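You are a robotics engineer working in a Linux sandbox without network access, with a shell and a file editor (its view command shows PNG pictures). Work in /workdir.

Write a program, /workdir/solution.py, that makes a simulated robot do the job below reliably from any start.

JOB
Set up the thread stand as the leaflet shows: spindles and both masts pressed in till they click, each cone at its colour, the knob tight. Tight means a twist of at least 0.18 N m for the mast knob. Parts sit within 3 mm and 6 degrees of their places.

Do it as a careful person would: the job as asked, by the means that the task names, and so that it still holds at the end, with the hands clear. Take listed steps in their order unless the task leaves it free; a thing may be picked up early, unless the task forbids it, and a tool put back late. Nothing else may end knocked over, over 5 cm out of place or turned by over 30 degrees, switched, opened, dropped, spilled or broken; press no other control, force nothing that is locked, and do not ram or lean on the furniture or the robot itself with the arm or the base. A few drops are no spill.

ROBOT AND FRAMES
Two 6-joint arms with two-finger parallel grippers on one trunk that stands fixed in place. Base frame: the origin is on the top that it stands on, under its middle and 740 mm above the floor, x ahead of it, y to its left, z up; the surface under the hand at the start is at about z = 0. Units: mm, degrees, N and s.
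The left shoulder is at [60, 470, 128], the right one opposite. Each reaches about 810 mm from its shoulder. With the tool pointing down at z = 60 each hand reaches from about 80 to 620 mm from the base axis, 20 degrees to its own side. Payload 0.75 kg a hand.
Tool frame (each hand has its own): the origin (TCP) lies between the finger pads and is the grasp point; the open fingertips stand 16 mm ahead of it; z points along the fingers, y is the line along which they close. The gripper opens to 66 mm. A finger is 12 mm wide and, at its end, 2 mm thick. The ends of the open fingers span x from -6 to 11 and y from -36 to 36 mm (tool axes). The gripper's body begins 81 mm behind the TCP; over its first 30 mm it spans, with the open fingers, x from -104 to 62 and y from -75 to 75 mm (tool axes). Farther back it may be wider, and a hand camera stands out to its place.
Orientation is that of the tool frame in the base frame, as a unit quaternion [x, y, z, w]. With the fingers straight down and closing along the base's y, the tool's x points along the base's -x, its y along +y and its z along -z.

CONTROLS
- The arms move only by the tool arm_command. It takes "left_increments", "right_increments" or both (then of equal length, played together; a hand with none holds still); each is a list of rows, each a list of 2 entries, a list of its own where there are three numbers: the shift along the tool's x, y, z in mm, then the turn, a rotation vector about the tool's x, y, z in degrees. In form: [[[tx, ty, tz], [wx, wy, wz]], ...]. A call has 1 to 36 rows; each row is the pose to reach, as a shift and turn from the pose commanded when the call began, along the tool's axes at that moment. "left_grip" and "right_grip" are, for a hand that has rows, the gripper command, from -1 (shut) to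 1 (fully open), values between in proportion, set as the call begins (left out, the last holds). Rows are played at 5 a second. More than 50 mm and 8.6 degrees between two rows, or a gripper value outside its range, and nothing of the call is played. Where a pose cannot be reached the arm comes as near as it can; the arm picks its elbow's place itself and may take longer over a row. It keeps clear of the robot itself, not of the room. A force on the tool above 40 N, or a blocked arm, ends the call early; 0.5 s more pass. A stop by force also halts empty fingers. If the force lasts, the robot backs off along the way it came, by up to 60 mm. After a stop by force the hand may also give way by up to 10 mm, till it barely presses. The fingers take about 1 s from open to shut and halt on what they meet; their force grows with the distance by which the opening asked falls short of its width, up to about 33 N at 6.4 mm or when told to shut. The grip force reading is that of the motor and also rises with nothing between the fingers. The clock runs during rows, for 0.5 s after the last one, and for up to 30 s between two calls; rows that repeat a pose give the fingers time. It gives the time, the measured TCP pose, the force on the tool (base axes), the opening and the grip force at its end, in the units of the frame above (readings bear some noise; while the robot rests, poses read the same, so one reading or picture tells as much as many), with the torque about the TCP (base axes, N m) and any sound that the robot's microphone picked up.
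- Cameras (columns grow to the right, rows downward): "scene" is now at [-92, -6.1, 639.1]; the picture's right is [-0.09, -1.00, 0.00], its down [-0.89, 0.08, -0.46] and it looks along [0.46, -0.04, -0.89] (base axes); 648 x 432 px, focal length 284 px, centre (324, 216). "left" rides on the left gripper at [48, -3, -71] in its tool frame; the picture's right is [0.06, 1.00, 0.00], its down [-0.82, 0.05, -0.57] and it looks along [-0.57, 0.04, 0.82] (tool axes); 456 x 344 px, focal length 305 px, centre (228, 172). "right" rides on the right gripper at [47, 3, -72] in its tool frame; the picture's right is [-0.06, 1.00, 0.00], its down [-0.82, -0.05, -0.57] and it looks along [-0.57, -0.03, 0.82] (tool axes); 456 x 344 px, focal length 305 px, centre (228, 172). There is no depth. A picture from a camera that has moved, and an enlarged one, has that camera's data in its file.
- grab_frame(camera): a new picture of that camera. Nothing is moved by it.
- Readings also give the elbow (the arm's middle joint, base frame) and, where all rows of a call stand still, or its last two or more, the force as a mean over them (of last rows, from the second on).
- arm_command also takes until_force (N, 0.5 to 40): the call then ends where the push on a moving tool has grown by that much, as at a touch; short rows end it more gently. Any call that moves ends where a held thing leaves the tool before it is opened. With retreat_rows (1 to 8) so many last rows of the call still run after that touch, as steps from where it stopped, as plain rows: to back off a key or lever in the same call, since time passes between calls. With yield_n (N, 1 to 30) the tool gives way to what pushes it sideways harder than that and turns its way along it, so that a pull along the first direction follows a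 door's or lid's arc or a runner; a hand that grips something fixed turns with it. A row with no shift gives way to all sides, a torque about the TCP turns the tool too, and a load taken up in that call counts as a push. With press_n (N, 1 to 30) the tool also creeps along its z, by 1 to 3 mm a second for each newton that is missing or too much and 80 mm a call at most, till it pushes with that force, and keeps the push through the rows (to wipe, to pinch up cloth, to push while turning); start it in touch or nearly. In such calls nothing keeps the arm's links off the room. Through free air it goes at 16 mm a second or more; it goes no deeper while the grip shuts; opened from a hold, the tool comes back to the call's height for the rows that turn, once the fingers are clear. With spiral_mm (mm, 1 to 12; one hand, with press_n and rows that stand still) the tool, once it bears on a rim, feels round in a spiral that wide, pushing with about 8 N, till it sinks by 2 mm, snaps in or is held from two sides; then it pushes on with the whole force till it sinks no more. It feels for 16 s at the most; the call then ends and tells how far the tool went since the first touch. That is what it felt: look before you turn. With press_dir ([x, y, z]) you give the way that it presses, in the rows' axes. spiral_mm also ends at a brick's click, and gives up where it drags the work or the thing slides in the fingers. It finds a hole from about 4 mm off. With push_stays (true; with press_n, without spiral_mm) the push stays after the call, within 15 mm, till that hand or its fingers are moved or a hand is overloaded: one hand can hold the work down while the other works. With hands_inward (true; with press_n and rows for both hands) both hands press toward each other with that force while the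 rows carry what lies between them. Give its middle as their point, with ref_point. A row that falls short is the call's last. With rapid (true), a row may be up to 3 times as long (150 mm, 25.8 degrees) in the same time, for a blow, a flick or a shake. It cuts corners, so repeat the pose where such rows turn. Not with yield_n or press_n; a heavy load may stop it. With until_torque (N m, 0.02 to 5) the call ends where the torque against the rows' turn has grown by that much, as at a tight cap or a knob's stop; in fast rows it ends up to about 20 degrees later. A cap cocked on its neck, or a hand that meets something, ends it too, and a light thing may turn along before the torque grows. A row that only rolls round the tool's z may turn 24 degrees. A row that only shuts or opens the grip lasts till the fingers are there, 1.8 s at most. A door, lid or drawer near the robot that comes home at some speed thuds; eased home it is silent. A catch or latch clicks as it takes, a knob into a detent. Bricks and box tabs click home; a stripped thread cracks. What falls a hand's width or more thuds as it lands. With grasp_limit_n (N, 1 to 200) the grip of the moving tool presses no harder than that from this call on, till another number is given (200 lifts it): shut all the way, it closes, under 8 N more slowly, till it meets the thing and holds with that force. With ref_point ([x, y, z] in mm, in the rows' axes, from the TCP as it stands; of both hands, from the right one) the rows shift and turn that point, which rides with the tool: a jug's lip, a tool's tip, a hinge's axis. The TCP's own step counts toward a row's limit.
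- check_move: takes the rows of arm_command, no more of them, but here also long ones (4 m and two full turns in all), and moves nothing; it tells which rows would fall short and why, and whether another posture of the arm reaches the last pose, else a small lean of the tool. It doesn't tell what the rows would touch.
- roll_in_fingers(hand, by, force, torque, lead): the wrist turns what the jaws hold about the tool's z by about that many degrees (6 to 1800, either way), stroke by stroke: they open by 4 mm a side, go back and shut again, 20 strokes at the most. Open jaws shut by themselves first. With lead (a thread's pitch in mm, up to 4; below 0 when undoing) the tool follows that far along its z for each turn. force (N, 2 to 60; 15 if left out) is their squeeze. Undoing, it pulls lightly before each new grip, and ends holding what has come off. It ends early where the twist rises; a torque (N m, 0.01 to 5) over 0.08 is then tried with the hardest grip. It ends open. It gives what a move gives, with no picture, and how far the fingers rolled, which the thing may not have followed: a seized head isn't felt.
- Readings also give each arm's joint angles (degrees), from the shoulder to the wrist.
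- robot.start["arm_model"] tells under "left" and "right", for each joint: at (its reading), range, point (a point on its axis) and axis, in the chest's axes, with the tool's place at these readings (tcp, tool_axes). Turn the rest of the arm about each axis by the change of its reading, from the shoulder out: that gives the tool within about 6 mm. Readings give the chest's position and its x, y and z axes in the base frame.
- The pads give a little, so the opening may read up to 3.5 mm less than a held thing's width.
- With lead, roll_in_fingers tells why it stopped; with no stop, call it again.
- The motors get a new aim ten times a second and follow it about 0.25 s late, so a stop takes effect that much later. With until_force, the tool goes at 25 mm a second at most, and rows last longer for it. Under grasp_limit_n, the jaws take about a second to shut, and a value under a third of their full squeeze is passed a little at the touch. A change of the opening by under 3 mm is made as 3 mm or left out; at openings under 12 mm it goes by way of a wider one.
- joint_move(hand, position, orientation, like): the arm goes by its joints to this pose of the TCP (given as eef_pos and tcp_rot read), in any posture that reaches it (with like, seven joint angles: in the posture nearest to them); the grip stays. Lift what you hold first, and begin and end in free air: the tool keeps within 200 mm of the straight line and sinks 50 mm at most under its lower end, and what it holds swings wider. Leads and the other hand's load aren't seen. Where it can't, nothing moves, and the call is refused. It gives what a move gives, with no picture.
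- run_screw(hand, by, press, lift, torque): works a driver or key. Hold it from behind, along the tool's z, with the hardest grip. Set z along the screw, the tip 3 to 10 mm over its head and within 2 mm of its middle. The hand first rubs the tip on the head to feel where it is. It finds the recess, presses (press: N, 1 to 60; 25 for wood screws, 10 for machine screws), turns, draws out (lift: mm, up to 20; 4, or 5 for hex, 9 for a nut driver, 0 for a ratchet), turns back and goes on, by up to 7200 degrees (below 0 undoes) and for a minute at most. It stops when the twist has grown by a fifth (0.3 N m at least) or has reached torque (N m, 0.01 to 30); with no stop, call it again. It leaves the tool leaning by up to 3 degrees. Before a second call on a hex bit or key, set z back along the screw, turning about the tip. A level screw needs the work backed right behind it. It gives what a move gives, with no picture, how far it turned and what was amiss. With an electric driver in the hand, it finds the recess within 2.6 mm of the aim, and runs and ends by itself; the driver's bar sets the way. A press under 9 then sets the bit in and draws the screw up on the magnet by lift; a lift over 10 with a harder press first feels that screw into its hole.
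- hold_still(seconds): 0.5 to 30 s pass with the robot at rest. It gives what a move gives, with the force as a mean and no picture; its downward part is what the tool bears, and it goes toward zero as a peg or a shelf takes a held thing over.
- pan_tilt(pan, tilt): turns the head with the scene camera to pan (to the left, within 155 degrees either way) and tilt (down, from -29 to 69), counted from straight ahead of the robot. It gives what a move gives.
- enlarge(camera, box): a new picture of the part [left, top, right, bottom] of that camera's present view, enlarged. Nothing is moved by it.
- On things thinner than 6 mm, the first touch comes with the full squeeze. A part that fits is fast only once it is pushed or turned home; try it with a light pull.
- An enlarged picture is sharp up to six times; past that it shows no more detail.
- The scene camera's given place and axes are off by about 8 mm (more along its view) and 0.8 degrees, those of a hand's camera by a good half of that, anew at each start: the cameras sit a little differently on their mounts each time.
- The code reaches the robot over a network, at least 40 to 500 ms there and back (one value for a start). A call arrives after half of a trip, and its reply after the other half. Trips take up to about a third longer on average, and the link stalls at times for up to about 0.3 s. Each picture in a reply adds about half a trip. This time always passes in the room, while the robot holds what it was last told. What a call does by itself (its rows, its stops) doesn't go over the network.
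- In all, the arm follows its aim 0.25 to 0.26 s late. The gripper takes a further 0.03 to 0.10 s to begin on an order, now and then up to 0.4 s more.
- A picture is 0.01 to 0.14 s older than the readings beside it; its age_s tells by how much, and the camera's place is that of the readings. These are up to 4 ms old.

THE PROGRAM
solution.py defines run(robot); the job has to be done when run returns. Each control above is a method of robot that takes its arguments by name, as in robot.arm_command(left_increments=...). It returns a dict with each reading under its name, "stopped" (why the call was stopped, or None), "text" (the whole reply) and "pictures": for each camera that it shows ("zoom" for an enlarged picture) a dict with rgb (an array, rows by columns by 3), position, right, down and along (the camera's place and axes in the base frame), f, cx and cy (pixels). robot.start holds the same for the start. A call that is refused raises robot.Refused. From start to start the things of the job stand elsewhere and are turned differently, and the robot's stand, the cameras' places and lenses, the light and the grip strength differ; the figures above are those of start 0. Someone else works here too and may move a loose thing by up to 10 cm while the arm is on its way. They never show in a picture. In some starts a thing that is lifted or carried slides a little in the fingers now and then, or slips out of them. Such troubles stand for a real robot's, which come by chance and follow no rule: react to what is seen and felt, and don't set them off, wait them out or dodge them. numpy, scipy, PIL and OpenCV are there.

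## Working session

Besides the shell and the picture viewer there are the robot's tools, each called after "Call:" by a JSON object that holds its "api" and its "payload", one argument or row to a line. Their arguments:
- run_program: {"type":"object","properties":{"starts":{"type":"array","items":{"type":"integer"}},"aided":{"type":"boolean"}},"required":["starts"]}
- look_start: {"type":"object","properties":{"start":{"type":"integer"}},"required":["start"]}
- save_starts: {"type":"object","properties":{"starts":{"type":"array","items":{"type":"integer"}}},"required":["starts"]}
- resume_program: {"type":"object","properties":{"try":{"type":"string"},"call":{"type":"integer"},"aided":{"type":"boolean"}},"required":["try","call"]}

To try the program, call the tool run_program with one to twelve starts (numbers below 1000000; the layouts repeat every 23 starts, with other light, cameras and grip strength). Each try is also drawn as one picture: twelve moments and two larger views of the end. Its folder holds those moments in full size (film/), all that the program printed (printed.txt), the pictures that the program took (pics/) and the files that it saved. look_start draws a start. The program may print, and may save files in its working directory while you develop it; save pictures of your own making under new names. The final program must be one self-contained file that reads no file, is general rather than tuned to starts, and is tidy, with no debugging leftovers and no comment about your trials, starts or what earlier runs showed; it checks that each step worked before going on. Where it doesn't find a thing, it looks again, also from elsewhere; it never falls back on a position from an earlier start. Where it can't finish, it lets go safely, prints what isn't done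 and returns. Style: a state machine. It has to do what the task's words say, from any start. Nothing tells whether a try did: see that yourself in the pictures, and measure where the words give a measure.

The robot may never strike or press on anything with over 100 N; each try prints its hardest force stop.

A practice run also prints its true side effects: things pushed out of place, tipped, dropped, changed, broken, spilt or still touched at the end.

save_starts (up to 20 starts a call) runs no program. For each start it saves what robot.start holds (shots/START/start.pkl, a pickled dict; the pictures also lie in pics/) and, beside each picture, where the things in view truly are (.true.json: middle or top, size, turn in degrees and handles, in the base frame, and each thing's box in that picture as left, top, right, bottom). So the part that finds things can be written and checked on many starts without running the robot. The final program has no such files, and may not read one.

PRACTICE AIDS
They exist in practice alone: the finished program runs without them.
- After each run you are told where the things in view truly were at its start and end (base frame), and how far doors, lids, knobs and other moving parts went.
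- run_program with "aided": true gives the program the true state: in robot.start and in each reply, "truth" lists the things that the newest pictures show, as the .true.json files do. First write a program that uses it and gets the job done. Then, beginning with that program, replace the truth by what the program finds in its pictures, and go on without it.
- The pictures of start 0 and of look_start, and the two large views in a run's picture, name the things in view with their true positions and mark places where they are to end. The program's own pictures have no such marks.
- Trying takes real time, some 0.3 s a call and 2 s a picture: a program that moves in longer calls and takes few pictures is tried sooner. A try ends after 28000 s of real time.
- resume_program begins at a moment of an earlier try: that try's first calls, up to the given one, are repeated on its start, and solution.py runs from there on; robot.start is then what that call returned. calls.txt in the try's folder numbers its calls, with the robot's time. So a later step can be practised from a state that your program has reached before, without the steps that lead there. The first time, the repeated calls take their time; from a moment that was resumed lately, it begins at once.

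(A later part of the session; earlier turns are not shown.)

```bash
cd /workdir && cat src/h_job.py
```

```text
# ---------------------------------------------------------------- the state machine

WIGGLES = [(0, 0, 0), (1.3, 0, 3), (-1.3, 0, -3), (0, 1.3, 0), (0, -1.3, 0)]   # mm, mm and degrees
TIGHT = 0.23    # N m as read, with a margin over what the job asks


class Job:
    """Each state does one step, checks that it worked, and returns the next state."""

    MOST_STEPS = 400
    MOST_SETBACKS = 9   # without another part getting home in between

    def __init__(self, robot):
        self.rig, self.world = Rig(robot), World()
        self.overview = None        # the latest picture of the whole table
        self.was_short = False      # whether a part was missing in it
        self.complete = None        # the last picture before it with no part missing
        self.lost_at = None         # where a part was last known to be
        self.hunts = 0              # how many have been in vain
        self.calibrated_at = None   # the base's pose when the arms were last calibrated on it
        self.base_goal = None       # where the base is being slid to
        self.pull = self.carry = None
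        self.held = None            # the pose of the carried part in the tool's frame
        self.doubtful = None        # a part that may or may not be in its place on the stand
        self.busy = None            # the hand that set out last

    def run(self, state):
        setbacks = []
        for _ in range(self.MOST_STEPS):
            dump(self, state)  #DEV
            try:
                state = state()
            except Setback as setback:
                print(f"{state.__name__}: {setback}")
                log("SETBACK", state.__name__, setback)  #DEV
                if len(setbacks) >= DEV_SETBACKS: break  #DEV
                setbacks.append(sum(t.home for t in self.world.fitted))
                if self.busy:
                    self.world.shunned = self.world.shunned[-3:] + [self.rig.arms[self.busy].pose()]
                spent = setbacks.count(setbacks[-1]) - self.MOST_SETBACKS
                state = self.recover if spent < 0 else self.give_up if spent < 3 else None
            if state is None:
                break
        pickle.dump(TRACE, open("trace.pkl", "wb"))  #DEV
        self.report()

    # ------------------------------------------------------------ states

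    def begin(self):
        self.rig.call("pan_tilt", pan=0, tilt=62)
        for hand, arm in self.rig.arms.items():
            arm.swing(PARK[hand], 66)
        return self.survey

    def survey(self):
        self.look_over()
        if self.calibrated_at is None or not self.world.fitted and effort(self.calibrated_at, self.world.base.pose) > 30:
            return self.calibrate
        return self.choose

    def calibrate(self):
        calibration, world = self.rig.calibration, self.world
        calibration.base_has_moved(world.base.pose)
        calibration.add(self.overview, Fit([self.overview], base_shape, world.base.pose, spread(5, 12, DEG, 0.03)))
        for arm in self.rig.arms.values():
            self.calibrate_arm(arm, thorough=self.calibrated_at is None)
        log("calibration", calibration.residuals, calibration.x[-3:], *[calibration.offsets(h) / DEG for h in HANDS], *[calibration.x[calibration.MOUNT[h]][:3] for h in HANDS])  #DEV
        self.overview.pose = calibration.camera("scene", self.overview.reported)
        self.calibrated_at = calibration.base()
        world.wall_distance = None
        world.survey(self.overview)
        return self.choose

    def choose(self):
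        world = self.world
        if self.held is not None:
            return self.replan
        if self.doubtful:
            return self.inspect
        unfinished = next((t for t in world.fitted if not t.home), None)
        if unfinished:
            return self.tighten if unfinished.kind is KNOB else self.press
        if due(world) is None:
            return self.finish
        parts = [t for t in world.racked() + world.loose if t.kind is due(world)]
        if not parts or (world.missing() and not self.hunts):
            return self.hunt if self.hunts < 3 else self.give_up
        if due(world) in (SPINDLE, HOLDER) and (self.base_goal is not None or not workable(world.base.pose, 14)):
            return self.make_room
        self.carry = plan_fitting(world, parts)
        return self.pick

    def hunt(self):
        """Looks for a missing part, which may have fallen over or onto something."""
        self.look_over()
        for thing in self.world.missing()[:1]:
            for view, earlier in self.outlooks():
                if any(self.examine(guess) for guess in self.world.hunt(view, thing, earlier)[:2]):
                    break
            else:
                self.hunts += 1
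                raise Setback(f"the {thing} is nowhere to be seen")
        self.hunts = 0
        return self.choose

    def make_room(self):
        """Plans the next pull on the base, or first clears a part out of its way."""
        move = None if self.base_goal is None else Move(self.world, self.base_goal)
        if move is None or move.pulls is None:
            move = plan_move(self.world)
        self.base_goal = move.goal if move.pulls else None
        if not move.pulls:
            return self.survey
        if not move.in_the_way:
            self.pull = move.pulls[0]
            return self.haul
        for thing in move.in_the_way:
            self.carry = plan_set_aside(self.world, thing, move.end, move.swept())
            if self.carry:
                return self.pick
        raise Setback(f"there is no room to set the {move.in_the_way[0]} aside")

    def haul(self):
        pull, base, arm = self.pull, self.world.base, self.rig.arms[self.pull.hand]
        self.travel(arm, backed(base.pose @ pull.grip, 45), 66)
        self.sight_base(self.look(arm, base), 8)
        poses = [base.pose @ inv(pull.poses[0]) @ B @ pull.grip for B in pull.poses]
        arm.ease(poses[0], (24, 14, 0), -poses[0][:3, 2])
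        self.grip(arm, base, 2 * SEAT_RADIUS)
        way = (poses[-1] - poses[0])[:3, 3] / gap(poses[-1], poses[0])
        arm.haul(poses[1:], way * (10 + 8 * abs(way @ base.pose[:3, 0])) + UP * 4)
        uncovered = footprint(base.pose, BASE.solids, 15)
        reached = min(poses, key=lambda T: gap(T, arm.pose()))
        self.world.move_base(shifted(reached @ inv(pull.grip), (apply(arm.pose(), PAD) - apply(reached, PAD)) * (1, 1, 0)))
        self.world.bare |= uncovered
        arm.set_opening(66)
        arm.glide(backed(arm.pose(), 55))
        self.sight_base(self.look(arm, base), 20, about=apply(arm.pose(), PAD))
        return self.make_room

    def pick(self):
        carry, thing = self.carry, self.carry.thing
        kind, arm, at = thing.kind, self.rig.arms[carry.hand], thing.pose @ flat(0, 0, carry.pick_spin)
        log("pick", thing, thing.pose[:3, 3], "lean %.0f" % (lean_of(at) / DEG), "to", carry.seat, carry.goal[:3, 3], "lean %.0f" % (lean_of(carry.goal) / DEG), carry.hand, "tilt %.0f %.0f" % (carry.pick_tilt / DEG, carry.tilt / DEG), "cost %.1f" % carry.cost)  #DEV

        def tool(back=0.0):
            return backed(grasp(at, kind, 0, carry.pick_tilt), back)
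        self.travel(arm, tool(stand_off(kind)), wide_for(kind))
        at = self.sight_part(arm, thing, at, 14)
        arm.glide(tool(stand_off(kind) - 10), tool(9), step=10)
        at = self.sight_part(arm, thing, at, 4)
        arm.ease(tool(), (4, 0), -arm.pose()[:3, 2])
        arm.settle(tool(), 1.5)
        if arm.touches():
            arm.relax()
        self.grip(arm, thing, kind.width)
        x, _, z = apply(holding(kind, 0, carry.pick_tilt) @ inv(arm.pose()) @ at, UP * kind.grip) - UP * kind.grip
        log("      held", twist(holding(kind, 0, carry.pick_tilt) @ inv(arm.pose()) @ at) / np.r_[1, 1, 1, DEG, DEG, DEG])  #DEV
        self.held = inv(holding(kind, 0, carry.tilt)) @ pose((x, 0, z))
        self.world.take(thing)
        arm.glide(shifted(arm.pose(), UP * carry.rise_at_pick()), step=6)
        return self.place

    def place(self):
        carry, thing = self.carry, self.carry.thing
        kind, arm, clicks = thing.kind, self.rig.arms[carry.hand], self.rig.clicks

        def target(rise=0.0):
            goal = carry.goal if carry.seat is None else seated(kind, self.world.base.pose, carry.seat)
            return shifted(goal @ flat(0, 0, carry.place_spin) @ inv(self.held), UP * rise)
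        self.travel(arm, target(carry.rise_at_goal()))
        for _ in range(5):
            view = self.look(arm, self.world.base)
            if is_upright(thing.pose):
                self.sight_held(arm, view)
            if carry.seat is not None:
                self.sight_base(view, 3)
            if gap(arm.pose(), target()) < 10 and arm.pose()[2, 3] > target(carry.depth() + 6)[2, 3]:
                short = self.lower(arm, target(), carry.depth())
                if short < (kind.drop if carry.depth() else 25):
                    break
                arm.glide(shifted(arm.pose(), UP * (carry.rise_at_goal() - short)), step=8)
            else:
                arm.glide(target(carry.rise_at_goal()), step=6)
        else:
            raise Setback(f"the {thing} does not go into its place")
        arm.relax()
        thing.pose, thing.seat, thing.slot = target() @ self.held, carry.seat, carry.slot
        thing.home = carry.seat is not None and self.rig.clicks > clicks
        self.carry, self.held, self.doubtful = None, None, None if carry.seat is None else thing
        self.world.put(thing)
        arm.set_opening(wide_for(kind))
        arm.glide(backed(arm.pose(), stand_off(kind) - 8), step=10)
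        if self.doubtful and self.is_in_place(arm, thing):
            self.accept(thing)
        if not is_upright(carry.goal) and not self.examine(thing):
            raise Setback(f"the {thing} has rolled away")
        return self.choose

    def replan(self):
        """Finds another way to set down the part in hand: where it was going, else where it came from."""
        carry, thing = self.carry, self.carry.thing
        if carry.seat is not None:
            carry.goal = seated(thing.kind, self.world.base.pose, carry.seat)
        carry.tries += 1
        if carry.tries > 2 or not carry.plan_placing(self.world.obstacles()):
            self.carry = plan_putting_down(self.world, carry)
        return self.place

    def inspect(self):
        """Looks at the place where the doubtful part should be."""
        thing = self.doubtful
        thing.pose = seated(thing.kind, self.world.base.pose, thing.seat)
        for hand, T in plan_inspection(thing, self.world.obstacles(thing)):
            self.travel(self.rig.arms[hand], T, 66)
            if self.is_in_place(self.rig.arms[hand], thing):
                self.accept(thing)
                return self.choose
        self.world.fitted = [t for t in self.world.fitted if t is not thing]
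        self.doubtful = None
        raise Setback(f"the {thing} is not in its place")

    def press(self):
        thing = next(t for t in self.world.fitted if not t.home)

        def top():
            return apply(seated(thing.kind, self.world.base.pose, thing.seat), UP * (thing.kind.height + 1))
        hand, T = plan_press(top(), self.world.obstacles(thing), self.busy)
        log("press", thing, hand)  #DEV
        arm, planned, fresh = self.rig.arms[hand], top(), hand != self.busy
        self.travel(arm, shifted(T, UP * 14), 0)
        if fresh:
            self.sight_base(self.look(arm, self.world.base), 3)
        T = shifted(T, top() - planned)
        arm.ease(T, (8, 3))
        arm.settle(shifted(T, UP * 3))
        thing.home = arm.press()
        firm = abs(arm.pose()[2, 3] - T[2, 3] + 1) < 4
        arm.glide(shifted(T, UP * 16), step=6)
        thing.presses += firm
        thing.home |= thing.presses > 1     # it stays put under the hardest push, so it has clicked before
        if not thing.home:
            self.doubtful = thing
            raise Setback(f"the {thing} did not click")
        return self.choose

    def tighten(self):
        knob = self.doubtful = self.world.fitted[-1]
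        hand = min(HANDS, key=lambda hand: norm(knob.pose[:3, 3] - SHOULDER[hand]))
        arm, out = self.rig.arms[hand], knob.pose[:3, 3] - SHOULDER[hand]
        self.travel(arm, tool_down(knob.pose[:3, 3] + UP * 38, np.arctan2(out[1], out[0])), 46)
        knob.pose = self.sight_part(arm, knob, knob.pose, 4)
        hold = np.r_[knob.pose[:2, 3], KNOB.seat + 18.5]
        for stroke in range(14):
            arm.roll(-150 * DEG, 23 * DEG)
            if stroke == 0:
                arm.ease(tool_down(hold, heading_of(arm.pose())), (8, 3, 0))
            arm.settle(tool_down(hold, heading_of(arm.pose())), 1.8)
            self.grip(arm, knob, KNOB.width)
            if arm.roll(150 * DEG, 12 * DEG, until_torque=0.15):
                knob.home = arm.wring(TIGHT + 0.05) >= TIGHT
            arm.set_opening(44)
            if knob.home:
                self.doubtful = None
                arm.glide(shifted(arm.pose(), UP * 22), step=8)
                return self.choose
        raise Setback("the knob does not come tight")

    def recover(self):
        """Draws the busy hand out of trouble; it keeps a part that it still holds."""
        if self.busy is None:
            return self.survey
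        arm, carry = self.rig.arms[self.busy], self.carry
        arm.relax()
        if self.held is None and carry:
            self.carry, self.lost_at = None, carry.thing.middle()
            self.world.forget(carry.thing)
        elif self.held is not None and arm.opening() < 0.7 * carry.thing.kind.width:
            self.held = self.carry = self.world.carried = None
            self.lost_at = arm.pose()[:3, 3] * (1, 1, 0)
            if carry.seat is not None and gap(arm.pose(), carry.goal) < 90:
                self.doubtful = Thing(carry.thing.kind, carry.goal, carry.thing.colour, seat=carry.seat)
        if self.held is not None:
            rise = carry.goal[2, 3] + carry.rise_at_goal() - (arm.pose() @ self.held)[2, 3]
            if rise > 3 and gap(arm.pose() @ self.held, carry.goal) < 30:
                arm.glide(shifted(arm.pose(), UP * rise), step=8)
        else:
            arm.set_opening(min(max(arm.opening() + 16, 30), 66))
            if clearance(arm.hand, arm.pose(), arm.opening(), self.obstacles()) < 12:
                self.back_off(arm)
        return self.survey

    def give_up(self):
        """Sets down what is in hand and parks."""
        if self.held is not None:
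            self.carry = plan_putting_down(self.world, self.carry)
            self.place()
        return self.finish

    def finish(self):
        for arm in self.rig.arms.values():
            self.park(arm)
        return None

    def report(self):
        undone = [f"{len(seats_for(kind)) - done} x {kind.name}" for kind in ORDER
                  if (done := sum(t.kind is kind and t.home for t in self.world.fitted)) < len(seats_for(kind))]
        print("Not done: " + ", ".join(undone) if undone else "The thread stand is set up.")

    # ------------------------------------------------------------ moving

    def obstacles(self):
        """The obstacles for a way, with a doubtful part taken to be there."""
        return Obstacles(self.world.things() + [self.doubtful] * bool(self.doubtful), self.world.wall_distance)

    def park(self, arm):
        if effort(arm.pose(), PARK[arm.hand]) > 40:
            self.travel(arm, PARK[arm.hand], parking=True)

    def travel(self, arm, T, opening=None, parking=False, margin=16.0):
        """Takes a hand to T by a clear way, with the other one parked."""
        if not parking:
            self.park(next(other for other in self.rig.arms.values() if other is not arm))
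        carrying = self.held is not None and arm.hand == self.carry.hand
        load = apply(self.held, self.carry.thing.kind.skin) if carrying else None
        widest = max(arm.opening(), opening or 0)
        self.busy = arm.hand
        route = find_route(arm.hand, arm.pose(), T, widest, self.obstacles(), load, margin)
        arm.glide(*route, step=28 if carrying else 36, opening=opening)

    def back_off(self, arm):
        ways = [backed(arm.pose(), by) for by in (45, 30, 15)] + [shifted(arm.pose(), UP * by) for by in (30, 15)]
        arm.glide(next((T for T in ways if joint_margin(inverse(arm.hand, T)) > -5 * DEG), arm.pose()), step=10)

    def grip(self, arm, thing, width):
        if abs(arm.set_opening(0) - width + 1) > 3.5:
            raise Setback(f"the fingers did not get hold of the {thing}")

    def lower(self, arm, T, depth):
        """Lowers the held part into its place, wiggling it if it sticks; tells how far it stays short of T."""
        arm.ease(T, (depth + 9, depth + 3))
        arm.settle(shifted(T, UP * (depth + 3)))
        kind, wiggles, about = self.carry.thing.kind, list(WIGGLES) if depth else [], T @ self.held
        for _ in range(16):
            short, sticks = arm.pose()[2, 3] - T[2, 3], arm.force()[2] > arm.TOUCH
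            if short < (kind.drop - 1 if sticks else 0.7) or (sticks and not wiggles):
                break
            if sticks:
                x, y, yaw = wiggles.pop(0)
                S = about @ flat(x, y, yaw * DEG * bool(kind.sides)) @ inv(self.held)
                arm.glide(shifted(S, UP * (short - 4)), step=6)
            else:
                arm.ease(T, [-0.5 if short < 9 else max(short - (7 if short > depth else 22), 5)])
        return arm.pose()[2, 3] - T[2, 3]

    def accept(self, thing):
        """Books a part as being in its place; one that has to click or be tightened is not home yet."""
        self.doubtful, thing.home = None, thing.home or thing.kind not in CLICK_IN + (KNOB,)
        if thing not in self.world.fitted:
            self.world.put(thing)

    # ------------------------------------------------------------ looking

    def look(self, arm, at):
        view = arm.look()
        for thing in self.world.things():
            if not thing.same(at):
                thing.hide_in(view)
        return view

    def look_over(self):
        for arm in self.rig.arms.values():
            self.park(arm)
        if self.overview and not self.was_short:
            self.complete = self.overview
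        self.overview = self.rig.overview()
        self.world.survey(self.overview)
        self.was_short = bool(self.world.missing())

    def looks_at(self, point, count, distances):
        """Views of a point from the hand that is nearest to it."""
        for hand in sorted(HANDS, key=lambda hand: norm(point - SHOULDER[hand])):
            poses = plan_looks(hand, [point], self.obstacles(), count, 25, distances)
            for T in poses:
                self.travel(self.rig.arms[hand], T, 66)
                yield self.rig.arms[hand].look()
            if poses:
                return

    def outlooks(self):
        """Views to hunt in, each with an earlier one to compare it with: the overview, then the hands' views."""
        for arm in self.rig.arms.values():
            arm.hide_in(self.overview)
        yield from ((self.overview, earlier) for earlier in dict.fromkeys([self.complete, None]))
        start = self.world.base.middle() if self.lost_at is None else self.lost_at
        points = [np.array([x, y, 0.0]) for x in (130, 370, 600) for y in (-420, -140, 140, 420)]
        for point in [start] + sorted(points, key=lambda point: norm(point - start)):
            yield from ((view, None) for view in self.looks_at(point, 1 + (point is start), (250, 330)))

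    def examine(self, thing):
        """Finds a loose part's pose from close by, from two sides; forgets the part if it is not there."""
        world, middle = self.world, thing.middle()
        world.forget(thing)
        world.put(thing)
        views = list(self.looks_at(middle, 2, 150 + thing.kind.height / 4 + np.array([0, 40])))
        world.forget(thing)
        for view, known in itertools.product(views, [MOUNTS] + world.things()):
            known.hide_in(view)
        raised = min(outside(t.kind.solids[0], apply(inv(t.pose), middle)) for t in (world.base, world.rack)) < 50
        fit = identify(views, thing, (0, PLATE_TOP, SEAT_TOP) if raised else (0, 6)) if views else None
        self.lost_at = middle
        if fit: [note("examine_" + thing.kind.name.split()[-1], view, fit.shape, thing.pose, fit) for view in views]  #DEV
        if fit is None or fit.quality < 0.45:
            return False
        thing.pose = levelled(thing.kind, fit.pose)
        world.put(thing)
        return True

    def calibrate_arm(self, arm, thorough):
        calibration, base, views = self.rig.calibration, self.world.base, []
        targets = apply(base.pose, [(x, 0, SEAT_TOP) for x in (-110, -50, 0, 50, 110)])
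        for T in plan_looks(arm.hand, targets, self.world.obstacles(), 7 if thorough else 3, 35):
            self.travel(arm, T, 66, margin=32)
            view = self.look(arm, base)
            swing = np.array([0, 0, 0, 11, 11, 9]) * DEG * (1 if thorough else 0.3)
            guess = search(view, base_shape, base.pose, swing, about=view.pose, step=5)[0][0]
            fit = Fit([view], base_shape, guess, spread(10, 15, 3 * DEG, 3 * DEG), reaches=(16, 12, 8, 5, 3, 2, 2))
            note("calib", view, base_shape, base.pose, fit)  #DEV
            views.append(view)
            if fit.quality > 0.55 and fit.count > 60:
                calibration.add(view, fit)
                self.world.move_base(calibration.base())
        if thorough:
            view = views[0]
            view.rgb, view.blurred, view.pose = np.max([v.rgb for v in views], 0), {}, calibration.mount(arm.hand)
            view.cover[:] = -np.inf
            guess = search(view, open_fingers_shape, np.eye(4), (9, 9, 9, 0, 0, 0), step=4)[0][0]
            fit = Fit([view], open_fingers_shape, guess, spread(3, 3, 0.5 * DEG, 0.5 * DEG))
            note("fingers", view, open_fingers_shape, np.eye(4), fit)  #DEV
            if fit.quality > 0.5:
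                calibration.add(view, fit, of_base=False)
                self.world.move_base(calibration.base())

    def sight_base(self, view, span, about=None):
        base = self.world.base
        if len(outline_in(view, base_shape, base.pose)[0]) < 30:
            return
        pivot = base.pose if about is None else pose((*about[:2], 0))
        fit = locate(view, base_shape, base.pose, (span, span, 0, 0, 0, span * 0.008 * (about is not None)),
                     spread(min(span, 5), yaw=min(span, 5) / 200), pivot)
        note("base", view, base_shape, base.pose, fit)  #DEV
        if fit.quality < 0.45:
            raise Setback("the base is not where it was")
        self.world.move_base(fit.pose)

    def sight_part(self, arm, thing, at, span):
        """The pose of a part that stands within span of at, as the hand's camera sees it."""
        if not is_upright(at):
            return at
        kind, view = thing.kind, self.look(arm, thing)
        yaw = span * {BAR: 0.004, MAST: 0.005, EXTENSION: 0.025}.get(kind, 0)
        loose = spread(3, kind.width / 12, 0.3 * DEG, yaw, kind.grip)
        fit = locate(view, kind.shape, at, (span, span, 0, 0, 0, yaw), loose)
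        note(kind.name.split()[-1], view, kind.shape, at, fit)  #DEV
        if kind is KNOB and Fit([view], knob_hole_shape, fit.pose @ UPTURNED, spread(1), (5, 3, 2)).quality > 0.75:
            thing.pose, self.carry = fit.pose @ UPTURNED, None
            raise Setback("the knob is upside down")
        if fit.quality < 0.42:
            raise Setback(f"the {thing} is not where it was")
        return levelled(kind, fit.pose)

    def is_in_place(self, arm, thing):
        kind, view = thing.kind, self.look(arm, thing)
        fit = locate(view, kind.shape, thing.pose, (3, 3, 0, 0, 0, 0), spread(2, 2, DEG, 0.03 * bool(kind.sides)))
        note("placed_" + kind.name.split()[-1], view, kind.shape, thing.pose, fit)  #DEV
        return fit.quality > 0.42 and abs(fit.pose[2, 3] - thing.pose[2, 3]) < (8 if kind is KNOB else 4)

    def sight_held(self, arm, view):
        """Finds how the part sits in the fingers: as before, or slid along them."""
        kind, before = self.carry.thing.kind, arm.pose() @ self.held

        def fit_from(x, z, slack):
            guess = before @ pose((x, 0, z + kind.grip), rot_y(0.4 * DEG * x)) @ pose(-UP * kind.grip)
            pitch = 4 * DEG if kind is BAR else (0.8 + 0.8 * slack) * DEG
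            loose = spread((slack, 0.6), slack, (0.7 * DEG, pitch), 0.01 * bool(kind.sides), kind.grip)
            return Fit([view], kind.shape, guess, loose, reaches=(8, 5, 3, 2, 2))
        fit = fit_from(0, 0, 0.9)
        if fit.quality < 0.7:
            across, down = min(0.35 * kind.width, 15), min(0.3 * kind.height + 3, 24)
            slides = itertools.product(np.linspace(-across, across, 2 * int(across / 4) + 1), np.arange(6.5, -down, -2.5))
            slid = max((fit_from(x, z, 1.5) for x, z in slides), key=lambda fit: fit.quality)
            fit = slid if slid.quality > fit.quality + 0.15 else fit
        note("held_" + kind.name.split()[-1], view, kind.shape, before, fit)  #DEV
        if fit.quality > 0.42:
            self.held = inv(arm.pose()) @ fit.pose
        view.hide(apply(arm.pose() @ self.held, kind.skin))


def run(robot):
    if resume(robot): return  #DEV
    job = Job(robot)
    job.run(job.begin)
```

```bash
cd /workdir && cat src/e_arm.py src/i_dev.py build.py ed.py
```

```text
# ---------------------------------------------------------------- the robot

class Rig:
    """The robot with its latest readings and its calibration."""

    def __init__(self, robot):
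        self.robot, self.reading, self.clicks = robot, robot.start, 0
        self.calibration = Calibration(robot.start)
        self.arms = {hand: Arm(self, hand) for hand in HANDS}

    def call(self, control, **arguments):
        try:
            reply = getattr(self.robot, control)(**arguments)
        except self.robot.Refused as refusal:
            raise Setback(f"{control} was refused: {refusal}")
        if "left_eef_pos" in reply:
            self.reading = reply
        self.clicks += "snap" in str(reply.get("heard"))
        self.calls = getattr(self, "calls", 0) + 1  #DEV
        more = [l for l in reply["text"].split("\n") if not l.startswith(("left_", "right_", "chest", "head", "time", "left joints", "right joints", "stops so far"))]  #DEV
        if more and control not in ("grab_frame", "enlarge"): log("      #%d" % self.calls, control, more)  #DEV
        return reply

    def view(self, picture, camera):
        view = View(picture, camera)
        view.pose = self.calibration.camera(camera, view.reported)
        view.number = self.calls  #DEV
        return view

    def overview(self):
        """A sharp picture of the whole table, put together from six enlarged ones."""
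        tiles = [[self.call("enlarge", camera="scene", box=[left, top, left + 216, top + 144])["pictures"]["zoom"]
                  for left in (0, 216, 432)] for top in (60, 204)]
        rgb = np.vstack([np.hstack([tile["rgb"] for tile in row]) for row in tiles])
        return self.view({**tiles[0][0], "rgb": rgb}, "scene")


class Arm:
    """Moves a hand to true poses, allowing for its joints' offsets, sag and friction."""

    STIFFNESS = np.array([200, 350, 350, 100, 150, 50]) * 1000.0    # of the joints, N mm per radian
    STICK = np.array([0.04, 0.12, 0.12, 0.15, 0.12, 0.15]) * DEG    # a joint is not reversed for less
    TOUCH = 5.5                                                     # a greater force is no noise

    def __init__(self, rig, hand):
        self.rig, self.hand, self.joints = rig, hand, (None, None)
        self.resync(0)

    def read(self, what):
        return self.rig.reading[f"{self.hand}_{what}"]

    def read_joints(self):
        """The joint angles that agree best with both the joints' readings and the tool's."""
        if self.joints[0] is not self.rig.reading:
            q = np.delete(self.read("joint angles"), 2) * DEG * ((-1, 1, 1, -1, 1, -1) if self.hand == "left" else 1)
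            weights = 1 / np.repeat([0.08, 0.06 * DEG], 3)
            J = jacobian(self.hand, q) * weights[:, None]
            misfit = difference(read_pose(self.rig.reading, self.hand), forward(self.hand, q)) * weights
            self.joints = self.rig.reading, q + np.linalg.solve(J.T @ J + np.eye(6) / (0.03 * DEG) ** 2, J.T @ misfit)
        return self.joints[1]

    def pose(self):
        return forward(self.hand, self.read_joints() + self.rig.calibration.offsets(self.hand))

    def opening(self):
        return self.read("gripper_width")

    def force(self):
        return np.array(self.read("wrist_force"))

    def touches(self):
        return norm(self.force()) > self.TOUCH

    def look(self):
        view = self.rig.view(self.rig.call("grab_frame", camera=self.hand)["pictures"][self.hand], self.hand)
        for side in (-1, 1):
            view.hide(apply(self.pose(), finger_points(self.opening(), side, back=-60)), margin=1.0)
        return view

    def hide_in(self, view):
        corner, elbow, wrist, T = links(self.hand, inverse(self.hand, self.pose()))
        joints = [SHOULDER[self.hand], corner, elbow, wrist]
        for ends in zip(joints, joints[1:]):
            view.hide(np.vstack([end + skin(rod(45, -40, 40)) for end in ends]))
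        view.hide(apply(T, hand_points(66)), margin=12)

    def trailing(self):
        """For each joint, how far (-1 to 1) the aim has gone into the friction's dead band."""
        q = self.read_joints()
        sag, band = joint_friction(self.hand, q)
        return np.clip((self.aim - q - sag) / band, -1, 1)

    def aims(self, poses):
        """The joint aims that make the hand pass through these poses, and the last trailing."""
        q, trailing, aims = self.read_joints(), self.trailing(), []
        for T in poses:
            wanted = inverse(self.hand, T)
            if wanted is None:
                raise Setback("a pose is out of reach")
            wanted = wanted - self.rig.calibration.offsets(self.hand)
            way = np.sign(wanted - q)
            moves = np.abs(wanted - q) > self.STICK * (1 - trailing * way) / 2
            q, trailing = np.where(moves, wanted, q), np.where(moves, way, trailing)
            sag, band = joint_friction(self.hand, q)
            aims.append(q + sag + band * trailing)
        return aims, trailing

    def lead(self, force):
        """How far the aim has to lead the joints for the hand to push with this force."""
        return force @ jacobian(self.hand, self.read_joints())[:3] / self.STIFFNESS

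    def command(self, aims, opening=None, **options):
        """Plays joint aims in one call; tells why it was stopped, if it was."""
        to_start = inv(forward(self.hand, self.aim))
        rows = [twist(to_start @ forward(self.hand, aim)) for aim in aims]
        options[self.hand + "_increments"] = [[r[:3].tolist(), (r[3:] / DEG).tolist()] for r in rows]
        if opening is not None:
            options[self.hand + "_grip"] = float(np.clip(opening / 33 - 1, -1, 1))
        stopped = self.rig.call("arm_command", **options)["stopped"]
        TRACE.append((self.hand, self.aim, np.array(aims), self.read_joints(), self.read("wrist_force") + self.read("moment"), stopped, self.opening(), self.rig.calls))  #DEV
        self.aim = self.read_joints() if stopped else aims[-1]
        return stopped

    def play(self, aims, opening=None):
        """Plays any number of joint aims, with more between them where a step is too long for a row."""
        rows = [self.aim]
        for aim in aims:
            step = twist(inv(forward(self.hand, rows[-1])) @ forward(self.hand, aim))
            n = int(max(norm(step[:3]) / 46, norm(step[3:]) / (8 * DEG))) + 1
            rows += list(np.linspace(rows[-1], aim, n + 1)[1:])
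        for some in np.array_split(rows[1:] + rows[-1:], (len(rows) + 35) // 36):
            stopped = self.command(some, opening)
            if stopped:
                raise Setback(f"the {self.hand} arm was stopped: {stopped}")

    def resync(self, trailing):
        q = self.read_joints()
        sag, band = joint_friction(self.hand, q)
        self.aim = q + sag + band * trailing

    def glide(self, *route, step=15.0, opening=None):
        """Goes through the poses of a route in straight lines."""
        self.follow([T for A, B in zip((self.pose(), *route), route) for T in straight(A, B, step)], opening)
        if step < 15: log("      glide", self.pose()[:3, 3] - route[-1][:3, 3], (rotvec(self.pose() @ inv(route[-1])) / DEG).round(1), "z %.1f" % route[-1][2, 3], self.read("wrist_force"))  #DEV

    def swing(self, T, opening=None):
        """Goes to T with every joint turning evenly."""
        joints = np.linspace(inverse(self.hand, self.pose()), inverse(self.hand, T), int(effort(self.pose(), T) / 30) + 2)
        self.follow([forward(self.hand, q) for q in joints[1:]], opening)

    def follow(self, poses, opening=None):
        before = self.read_joints()
        aims, trailing = self.aims(poses)
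        self.play(aims, opening)
        if not self.touches():
            went_along = (self.read_joints() - before) * trailing > 0.05 * DEG
            self.resync(np.where(went_along, trailing, self.trailing()))

    def ease(self, T, hops, back=UP):
        """Comes to T from one side in hops, each of which corrects the error of the one before."""
        for hop in hops:
            self.glide(shifted(T, back * hop), step=6)

    def settle(self, T, within=1.2):
        """Corrects what is left of the error at T, unless the hand touches something."""
        for _ in range(3):
            if norm(difference(self.pose(), T)[:3] * (1, 1, 0.7)) > within and not self.touches():
                self.glide(T, step=6)

    def relax(self):
        """Takes the push off the hand where it stands."""
        q = self.read_joints()
        self.play(np.linspace(self.aim, q + joint_friction(self.hand, q)[0], 4)[1:])

    def set_opening(self, opening):
        self.play([self.aim] * 3, opening)
        log("      opening", opening, self.opening(), self.read("gripper_force"))  #DEV
        return self.opening()

    def press(self, forces=(12, 18, 23, 27, 31, 34, 36, 38, 39)):
        """Pushes down harder and harder until there is a click; tells whether there was."""
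        clicks, start = self.rig.clicks, self.pose()
        for force in forces:
            strayed = (self.pose() - start)[:3, 3]
            wanted = (self.force() - UP * force) * (0.4, 0.4, 1) - strayed * (1, 1, 0)
            aims = np.linspace(self.aim, self.aim + self.lead(wanted), 5)[[1, 2, 3, 4, 4, 4]]
            stopped = self.command(aims)
            log("      press", force, self.pose()[:3, 3] - start[:3, 3], "F", self.read("wrist_force"))  #DEV
            if stopped or self.rig.clicks > clicks or norm(self.pose()[:3, 3] - start[:3, 3]) > 14:
                break
        self.relax()
        return self.rig.clicks > clicks

    def haul(self, poses, force):
        """Passes through poses against about this force, leaning in by as much more as the hand lags.

        It ends early when what it holds begins to work out of the fingers.
        """
        aims, lean, opening = self.aims(poses)[0], self.lead(force), self.opening()
        for i in range(0, len(poses), 3):
            if self.opening() < opening - 0.5:
                break
            self.play([aim + lean for aim in aims[i:i + 3]])
            lean += 0.7 * (inverse(self.hand, poses[i:i + 3][-1]) - inverse(self.hand, self.pose()))
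            log("      haul", self.pose()[:3, 3] - poses[i:i + 3][-1][:3, 3], lean / DEG, self.read("wrist_force"), self.opening())  #DEV
        self.relax()

    def roll(self, to, step, **options):
        """Turns the last joint alone; tells why it was stopped, if it was."""
        end = np.r_[self.aim[:5], to]
        stopped = self.command(np.linspace(self.aim, end, int(abs(to - self.aim[5]) / step) + 2)[1:], **options)
        self.aim = np.r_[end[:5], self.aim[5]]
        log("      roll", (self.read_joints()[5] / DEG).round(1), "lag %.1f" % ((self.aim[5] - self.read_joints()[5]) / DEG), self.pose()[:3, 3], "F", self.read("wrist_force"), "M", self.read("moment"), self.opening())  #DEV
        return stopped

    def wring(self, torque):
        """Turns the last joint on by degrees until it twists this hard; tells the most that it did."""
        twists = [0.0]
        while len(twists) < 14 and twists[-1] < torque:
            self.roll(self.aim[5] + DEG, DEG)
            twists.append(self.read("moment")[2])
        self.relax()
        return max(twists)
import os, pickle  #DEV
DEV_SETBACKS = 5  #DEV
TRACE = []  #DEV
KINDS = {k.name: k for k in ORDER + (BASE, RACK)}  #DEV
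class _P(pickle.Pickler):  #DEV
    def persistent_id(self, o): return ("kind", o.name) if isinstance(o, Kind) else ("obj", type(o).__name__, o.__dict__, id(o)) if type(o).__name__ in ("Thing", "World", "Carry", "Pull", "Calibration") else None  #DEV
class _U(pickle.Unpickler):  #DEV
    memo_ = None  #DEV
    def persistent_load(self, p):  #DEV
        if p[0] == "kind": return KINDS[p[1]]  #DEV
        self.memo_ = self.memo_ or {}  #DEV
        if p[3] not in self.memo_: o = object.__new__(globals()[p[1]]); o.__dict__.update(p[2]); self.memo_[p[3]] = o  #DEV
        return self.memo_[p[3]]  #DEV
def dump(job, state):  #DEV
    n = getattr(job.rig, "calls", 0); log("== #%d %s t=%.0f" % (n, state.__name__, job.rig.reading["time"]))  #DEV
    if state.__name__ in ("choose", "make_room", "calibrate"): return  #DEV
    os.makedirs("st", exist_ok=True); pickle.dump(TRACE, open("trace.pkl", "wb"))  #DEV
    d = {k: v for k, v in job.__dict__.items() if k not in ("rig", "overview", "complete")}  #DEV
    with open("st/%04d.pkl" % n, "wb") as f: _P(f).dump((state.__name__, d, job.rig.calibration, {h: a.aim for h, a in job.rig.arms.items()}, n))  #DEV
def resume(robot):  #DEV
    if not os.path.exists("/workdir/resume.pkl") or robot.start["time"] == 0: return False  #DEV
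    Calibration.__init__ = lambda *a: None; job = Job(robot)  #DEV
    name, d, job.rig.calibration, aims, job.rig.calls = _U(open("/workdir/resume.pkl", "rb")).load()  #DEV
    job.__dict__.update(d)  #DEV
    for h in HANDS: job.rig.arms[h].aim = aims[h]  #DEV
    job.run(getattr(job, name)); return True  #DEV
def note(tag, view, shape, guess, fit):  #DEV
    d = twist(inv(guess) @ fit.pose) / np.r_[1, 1, 1, DEG, DEG, DEG]  #DEV
    log("   #%d %s q=%.2f n=%d" % (view.number, tag, fit.quality, fit.count), "d", d.round(1), "at", fit.pose[:3, 3].round(1))  #DEV
    if LOG is None: return  #DEV
    os.makedirs("dbg", exist_ok=True); img = view.rgb.copy()  #DEV
    img[view.cover > 0] //= np.array([1, 1, 2], "u1")  #DEV
    for T, col in ((guess, (0, 255, 255)), (fit.pose, (255, 0, 0))):  #DEV
        for p in outline_in(view, shape, T)[1]: cv2.circle(img, (int((p[0] - .5) * 16), int((p[1] - .5) * 16)), 13, col, -1, cv2.LINE_AA, 4)  #DEV
    cv2.putText(img, "%d %s %.2f" % (view.number, tag, fit.quality), (4, 16), 0, .55, (255, 255, 0), 1)  #DEV
    cv2.imwrite("dbg/%04d_%s.jpg" % (view.number, tag), img[..., ::-1])  #DEV
    np.savez_compressed("dbg/%04d_%s.npz" % (view.number, tag), pose=view.pose, cover=view.cover, guess=guess, fit=fit.pose)  #DEV
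"""build.py [exp/main.py ...] [--final] : concatenates src modules (+ experiment) into solution.py"""
import sys,glob
final='--final' in sys.argv
files=sorted(glob.glob('/workdir/src/[a-z]_*.py'))+[a for a in sys.argv[1:] if not a.startswith('--')]
text=''.join(open(f).read() for f in files)
if final: text=''.join(l for l in text.splitlines(True) if '#DEV' not in l)
compile(text,'solution.py','exec')
open('/workdir/solution.py','w').write(text); print(len(text.splitlines()),'lines')
def edit(p,*pairs):
    p='/workdir/src/'+p; s=open(p).read()
    for a,b in zip(pairs[::2],pairs[1::2]):
        assert s.count(a)==1,(p,a,s.count(a))
        s=s.replace(a,b)
    open(p,'w').write(s)
```

```bash
cd /workdir && cat src/f_world.py
```

```text
# ---------------------------------------------------------------- what is where

CELL = 3.0
GRID = np.stack(np.meshgrid(np.arange(-60, 780, CELL), np.arange(-630, 690, CELL), indexing="ij"), -1)


def level(z):
    """The grid of cells over the table, at height z."""
    return np.dstack([GRID, np.full(GRID.shape[:2], float(z))])


def cells(points):
    index = np.clip(np.round((points[..., :2] - GRID[0, 0]) / CELL), 0, np.array(GRID.shape[:2]) - 1).astype(int)
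    return index[..., 0], index[..., 1]


def outside(solid, points):
    """How far points lie outside a solid, seen from above."""
    x, y, half_x, half_y, radius = solid[:5]
    return norm(np.maximum(np.abs(points[..., :2] - (x, y)) - (half_x, half_y), 0)) - radius


@dataclass(eq=False)
class Thing:
    kind: Kind
    pose: np.ndarray
    colour: str = None
    slot: tuple = None      # its place in the rack
    seat: float = None      # where along the base it has been fitted
    home: bool = False      # whether it has been pressed home or tightened there
    presses: int = 0        # how often it has stood the hardest push there

    def __str__(self):
        return f"{self.colour} cone" if self.kind is CONE else self.kind.name

    def middle(self):
        return apply(self.pose, UP * self.kind.height / 2)

    def is_astray(self):
        """Whether a loose part rests otherwise than such parts are laid out."""
        return self.slot is None and (self.kind.patch is None or not is_upright(self.pose) or self.pose[2, 3] > 6)

    def same(self, other):
        return self is other or (other is not None and self.slot is not None and self.slot == other.slot)

    def share(self, view, colour):
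        """How much of the thing's body has this colour in a view; NaN if it is out of view."""
        x, y, half_x, half_y, radius, bottom, top = self.kind.patch
        inner = skin((x, y, 0.6 * half_x, 0.6 * half_y, 0.6 * radius, bottom, top), 6.0)
        seen, hit = view.shows(colour, apply(self.pose, inner))
        return hit.sum() / seen.sum() if seen.mean() > 0.3 else np.nan

    def is_gone(self, view):
        return self.kind.patch is not None and self.share(view, "table") > 0.6

    def hide_in(self, view):
        for solid in self.kind.solids:
            points = apply(self.pose, skin(solid))
            view.hide(points, points[:, 2].max() - 2)


# The robot's own fixed parts: what its arms and the camera's pole stand on, and that pole.
MOUNTS = Thing(Kind("mounts", None, (rod(55, 0, 15), rod(42, 0, 60, x=-5), *[
    solid for x, y, _ in SHOULDER.values()
    for solid in (rod(108, 0, 22, x, y), rod(72, 0, 85, x, y), rod(55, 0, 170, x, y))])), np.eye(4))
POLE = Thing(Kind("pole", None, (rod(42, 60, 700, x=-5),)), np.eye(4))


def candidates(view, kind, colour, count, taken):
    """The likeliest poses of a thing of this colour standing on the table, with their scores."""
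    heights = np.linspace(*kind.patch[-2:], 3)
    body = np.mean([view.shows(colour, level(z))[1] for z in heights], 0).astype("f4")
    table = np.max([view.shows("table", level(z))[1] for z in (0, *heights[1:])], 0).astype("f4")
    body[taken] = 0
    half = int((norm(np.array(kind.patch[2:4])) + kind.patch[4] + 25) / CELL)
    around = np.dstack(np.mgrid[-half:half + 1, -half:half + 1]) * CELL
    yaws = [0.0] if kind.patch[4] else np.arange(0, 180, 4) * DEG
    scores = []
    for yaw in yaws:
        away = outside(kind.patch, around @ rot_z(yaw)[:2, :2])
        within, halo = (away <= 0).astype("f4"), ((away > 8) & (away < 20)).astype("f4")
        share = [cv2.filter2D(image, -1, kernel / kernel.sum(), borderType=cv2.BORDER_CONSTANT)
                 for image, kernel in ((body, within), (table, halo))]
        scores.append(share[0] * share[1])
    score, yaw, found = np.max(scores, 0), np.take(yaws, np.argmax(scores, 0)), []
    for _ in range(count):
        best = np.unravel_index(score.argmax(), score.shape)
        found.append((flat(*GRID[best], yaw[best]), score[best]))
        score[footprint(found[-1][0], [kind.patch], 25)] = 0
    return found


def footprint(T, solids, margin):
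    """The cells that these solids cover at pose T."""
    return distance_to(np.any([hull_of(np.c_[cells(apply(T, skin(solid)))]) for solid in solids], 0)) <= margin


def hull_of(indices):
    return cv2.fillConvexPoly(np.zeros(GRID.shape[:2], "u1"), cv2.convexHull(indices[:, ::-1].astype("i4")), 1) > 0


def distance_to(mask):
    return cv2.distanceTransform((mask == 0).astype("u1"), cv2.DIST_L2, 5) * CELL


def fit_standing(view, kind, guess, shift=6.0, slack=0.0):
    """Fits a thing that stands on the table; slack allows for an uncalibrated camera."""
    yaws = (0, 22, 45, 67) if kind is EXTENSION else (0,)
    loose = spread(shift, 12 * slack, DEG * slack, 0.2 if kind is EXTENSION else 0.05 * bool(kind.sides))
    return max((Fit([view], kind.shape, guess @ flat(0, 0, yaw * DEG), loose) for yaw in yaws),
               key=lambda fit: fit.quality)


def fit_resting(views, kind, shape, guess, slack=1.0):
    """Fits a part that stands or lies at about guess, with less quality where much of it is hidden."""
    if is_upright(guess):
        loose = spread(4, slack, 0.3 * slack * DEG, 0.2 * bool(kind.sides), kind.height / 2)
    else:
        loose = spread((slack, 4), 4, (5 * DEG, slack * DEG), 0, kind.height / 2)
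    fit = Fit(views, shape, guess, loose, reaches=(6, 4, 3, 2, 2))
    whole = Outline(apply(inv(fit.pose), views[0].pose[:3, 3]), fit.pose[2, :3])
    shape(whole)
    shown = max(len(outline_in(view, shape, fit.pose)[0]) for view in views)
    fit.quality *= min(1, shown / (0.75 * len(np.vstack(whole.rows))))
    fit.shape = shape
    return fit


def rummage(view, kind, centre, span, count):
    """Fits of a part that rests somewhere within span of a point, from its likeliest poses there."""
    trials = [(score, T, shape) for rest, shape in kind.rests
              for T, score in search(view, shape, pose(centre) @ rest, (span, span, 0, 0, 0, 0), pose(centre))]
    trials.sort(key=lambda trial: -trial[0])
    best = trials[:count] + [trial for trial in trials[count:] if trial[2] == kind.shape][:1]
    return [fit_resting([view], kind, shape, T) for score, T, shape in best if score > 0.12]


def identify(views, thing, heights):
    """The best fit of a part that rests about where thing is, on the table or at one of some heights."""
    kind, fits = thing.kind, []
    for z in heights:
        for fit in rummage(views[0], kind, np.r_[thing.middle()[:2], z], 30, 3):
            middle = apply(fit.pose, UP * kind.height / 2)
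            for T in [fit.pose, pose(middle, rot_z(np.pi)) @ pose(-middle) @ fit.pose][:2 - is_upright(fit.pose)]:
                fits.append(fit_resting(views, kind, fit.shape, T, 5 if z else 1))
                fits[-1].quality -= 0.06 * bool(z)
    return max(fits, key=lambda fit: fit.quality, default=None)


def levelled(kind, T):
    """A standing part's pose without the slight lean of a fit."""
    return shifted(flat(0, 0, yaw_of(T), -kind.grip), apply(T, UP * kind.grip)) if is_upright(T) else T


def is_upright(T):
    return lean_of(T) < 20 * DEG


def tags_shown(view, base):
    """How much of the four colour tags shows where they belong on a base at this pose."""
    spots = np.array([(x, TAG_Y + y, PLATE_TOP) for x in range(-15, 16, 5) for y in range(-12, 13, 3)])
    return sum(view.shows(colour, apply(base, spots + (seat, 0, 0)))[1].mean() for colour, seat in SEATS.items())


class World:
    """The things on the table as last seen, the parts fitted so far, and where there is room."""

    WANTED = [(BAR, "black", 1), *[(CONE, colour, 1) for colour in SEATS],
              (HOLDER, "black", 4), (KNOB, "red", 1), (EXTENSION, "black", 1), (SPINDLE, None, 4), (MAST, None, 1)]

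    def __init__(self):
        self.base = self.rack = self.carried = None
        self.loose, self.fitted, self.slots = [], [], None
        self.bare = self.wall_distance = None
        self.shunned = []   # tool poses at which something went wrong

    def racked(self):
        return [Thing(kind, self.rack.pose @ pose((x, 0, z)), slot=(kind, x, z)) for kind, x, z in self.slots]

    def things(self):
        return [self.base, self.rack, *self.racked(), *self.loose, *self.fitted]

    def obstacles(self, without=None):
        return Obstacles([t for t in self.things() if not t.same(without)], self.wall_distance, self.shunned)

    def take(self, thing):
        self.slots = [slot for slot in self.slots if slot != thing.slot]
        self.forget(thing)
        self.bare |= footprint(thing.pose, thing.kind.solids, 10) & (thing.slot is None)
        self.carried = thing

    def put(self, thing):
        self.carried = None
        if thing.slot:
            self.slots.append(thing.slot)
        else:
            (self.loose if thing.seat is None else self.fitted).append(thing)

    def move_base(self, T):
        for thing in self.fitted:
            thing.pose = T @ inv(self.base.pose) @ thing.pose
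        self.base.pose = T

    def survey(self, view):
        """Finds everything in a picture of the whole table."""
        self.find_base(view)
        self.find_rack(view)
        self.bare = view.shows("table", level(0))[1]
        if self.wall_distance is None:
            self.find_walls(view)
        self.find_loose(view)

    def find_base(self, view):
        if self.base:
            for thing in self.fitted:
                thing.hide_in(view)
            fit = Fit([view], base_shape, self.base.pose, spread(5, yaw=0.03))
            view.cover[:] = -np.inf
            if fit.quality > 0.6:
                if norm(fit.pose - self.base.pose)[:2].max() > 3:
                    self.move_base(fit.pose)
                return
        guess, score = candidates(view, BASE, "white", 1, self.taken([]))[0]
        guess = max(guess, guess @ flat(0, 2 * BASE.patch[1], np.pi), key=lambda T: tags_shown(view, T))
        fit = fit_standing(view, BASE, guess, slack=not self.base)
        log("base", score, fit.quality, fit.pose[:3, 3], tags_shown(view, guess), tags_shown(view, guess @ flat(0, -7, np.pi)))  #DEV
        if score < 0.3 or fit.quality < 0.4:
            raise Setback("the base was not found")
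        self.base = self.base or Thing(BASE, np.eye(4), "white")
        self.move_base(flat(*view.on_plane(view.project(apply(fit.pose, UP * 20)), 20)[:2], yaw_of(fit.pose)))

    def find_rack(self, view):
        guess, score = candidates(view, RACK, "wood", 1, self.taken([self.base]))[0]
        if score < 0.4:
            if self.rack is None:
                raise Setback("the rack was not found")
            return
        ways = [fit_standing(view, RACK, guess).pose @ flat(0, 0, yaw) for yaw in (0, np.pi)]
        if self.rack is None:
            self.slots = list(RACK_SLOTS)
            _, x, z = RACK_SLOTS[-1]
            merits = [search(view, mast_shape, T @ pose((x, 0, z)), (8, 8, 0, 0, 0, 0), step=1.5)[0][1] for T in ways]
            log("rack ways", merits)  #DEV
        else:
            merits = [T[:3, 0] @ self.rack.pose[:3, 0] for T in ways]
        self.rack = Thing(RACK, ways[np.argmax(merits)], "wood")

    def find_walls(self, view):
        """A wall runs along the table's left edge; what is pale and large beyond the parts is the leaflet."""
        pale = view.shows("white", level(0))[1] & (GRID[..., 0] > 380) & (GRID[..., 1] > -250)
        pale &= ~footprint(self.base.pose, BASE.solids, 35)
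        pale = distance_to(distance_to(~pale) > 18) <= 18
        pale = distance_to(distance_to(pale) > 70) > 70
        left_edge = np.nonzero(self.bare[(GRID[:, 0, 0] > 100) & (GRID[:, 0, 0] < 600)].sum(0) > 15)[0].max()
        pale[:, left_edge:] = True
        self.wall_distance = distance_to(np.maximum.accumulate(pale, 0))

    def missing(self):
        """The parts whose whereabouts are not known."""
        known = [(t.kind, t.colour) for t in (*self.racked(), *self.loose, *self.fitted, self.carried) if t]
        missing = [Thing(kind, None, colour) for kind, colour, count in self.WANTED if known.count((kind, colour)) < count]
        return sorted(missing, key=lambda thing: ORDER.index(thing.kind))

    def forget(self, thing):
        self.loose = [t for t in self.loose if t is not thing]

    def hunt(self, view, thing, earlier=None):
        """The likeliest poses of a missing part in a view, the best first."""
        for known in [MOUNTS] + self.things()[1:]:
            known.hide_in(view)
        kind, news, fits = thing.kind, view.news(earlier), []
        self.base.hide_in(view)
        top = hull_of(np.argwhere(distance_to(~self.bare) > 10)) & (self.wall_distance > 10)
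        for z, area in ((0, top), (SEAT_TOP, footprint(self.base.pose, BASE.solids[:1], 0))):
            seen, coloured = view.shows(thing.colour or "table", level(z + 8))
            likely = (seen if kind in CLICK_IN else coloured) & area & view.at(news, view.project(level(z + 8)))
            for i, j in itertools.product(*[range(0, n, 20) for n in area.shape]):
                if likely[i:i + 20, j:j + 20].sum() > 6:
                    fits += rummage(view, kind, np.r_[GRID[i, j] + 10 * CELL, z], 33, 3)
        fits = [fit for fit in fits if fit.quality > 0.33]
        for fit in fits:
            fit.quality *= view.at(news, outline_in(view, fit.shape, fit.pose)[1]).mean()
        chosen = []
        for fit in sorted(fits, key=lambda fit: -fit.quality):
            found = Thing(kind, fit.pose, thing.colour)
            if (fit.quality > 0.3 and (not thing.colour or found.share(view, thing.colour) > 0.4)
                    and all(norm(view.project(found.middle()) - view.project(t.middle())) > 30 for t in chosen)):
                chosen.append(found)
                log("   hunt", found, "%.2f" % fit.quality, found.middle().round(), "lean %.0f" % (lean_of(fit.pose) / DEG))  #DEV
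        return chosen

    def taken(self, things):
        return np.any([footprint(t.pose, t.kind.solids, 5) for t in (MOUNTS, *things)], 0)

    def find_loose(self, view):
        """Brings the loose parts up to date; one that is not seen stays unless its place is bare."""
        found = [t for t in self.loose if t.is_astray() and not t.is_gone(view)]
        taken = self.taken([self.base, self.rack, *found])
        for kind, colour, count in self.WANTED:
            count -= sum(t.kind is kind and t.colour == colour for t in (*self.fitted, *found, self.carried) if t)
            seen = []
            for guess, score in candidates(view, kind, colour, count + 1, taken) if count and colour else ():
                fit = fit_standing(view, kind, guess)
                if score > (0.62 if colour == "black" else 0.3) and fit.quality > 0.45:
                    seen.append((score * fit.quality, Thing(kind, fit.pose, colour)))
            log("   seen", kind.name, colour, [(round(float(s), 2), t.pose[:2, 3].round().tolist()) for s, t in seen])  #DEV
            seen = [thing for _, thing in sorted(seen, key=lambda s: -s[0])]
            seen += [t for t in self.loose if t.kind is kind and t.colour == colour and not t.is_gone(view)
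                     and t not in found and all(gap(t.pose, other.pose) > 35 for other in seen)]
            found += seen[:count]
            taken |= self.taken(seen[:count])
        self.loose = found


class Obstacles:
    """Tells how far points are from the robot's fixed parts, the walls and some things."""

    LEAN = 0.4      # the leaflet leans back, which leaves more room higher up

    def __init__(self, things, wall_distance, shunned=()):
        self.wall_distance, self.shunned = wall_distance, shunned
        solids = [(t.pose @ pose((x, y, (bottom + top) / 2)), (half_x, half_y, (top - bottom) / 2), radius)
                  for t in (MOUNTS, POLE, *things)
                  for x, y, half_x, half_y, radius, bottom, top in t.kind.solids]
        self.frames, self.half, self.radius = (np.array(column, "f4") for column in zip(*solids))
        self.extent = (np.abs(self.frames[:, :3, :3]) @ self.half[..., None])[..., 0] + self.radius[:, None]

    def dislike(self, T):
        return sum(2.0 for S in self.shunned if gap(S, T) < 60 and effort(pose(R=S[:3, :3]), pose(R=T[:3, :3])) < 100)

    def clearance(self, points, enough=50.0):
        low, high = points.min(0), points.max(0)
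        near = (np.abs(self.frames[:, :3, 3] - (low + high) / 2) < self.extent + (high - low) / 2 + enough).all(1)
        frames, half = self.frames[near], self.half[near, None]
        d = np.maximum(np.abs((points.astype("f4") - frames[:, None, :3, 3]) @ frames[:, :3, :3]) - half, 0)
        side = np.hypot(d[..., 0], d[..., 1]) - self.radius[near, None]
        solids = np.where(d[..., 2] > 0, np.hypot(np.maximum(side, 0), d[..., 2]), side).min(initial=enough)
        return min(solids, self.wall_distance[cells(points - points[:, 2:] * (self.LEAN, 0, 0))].min() - 3)
```

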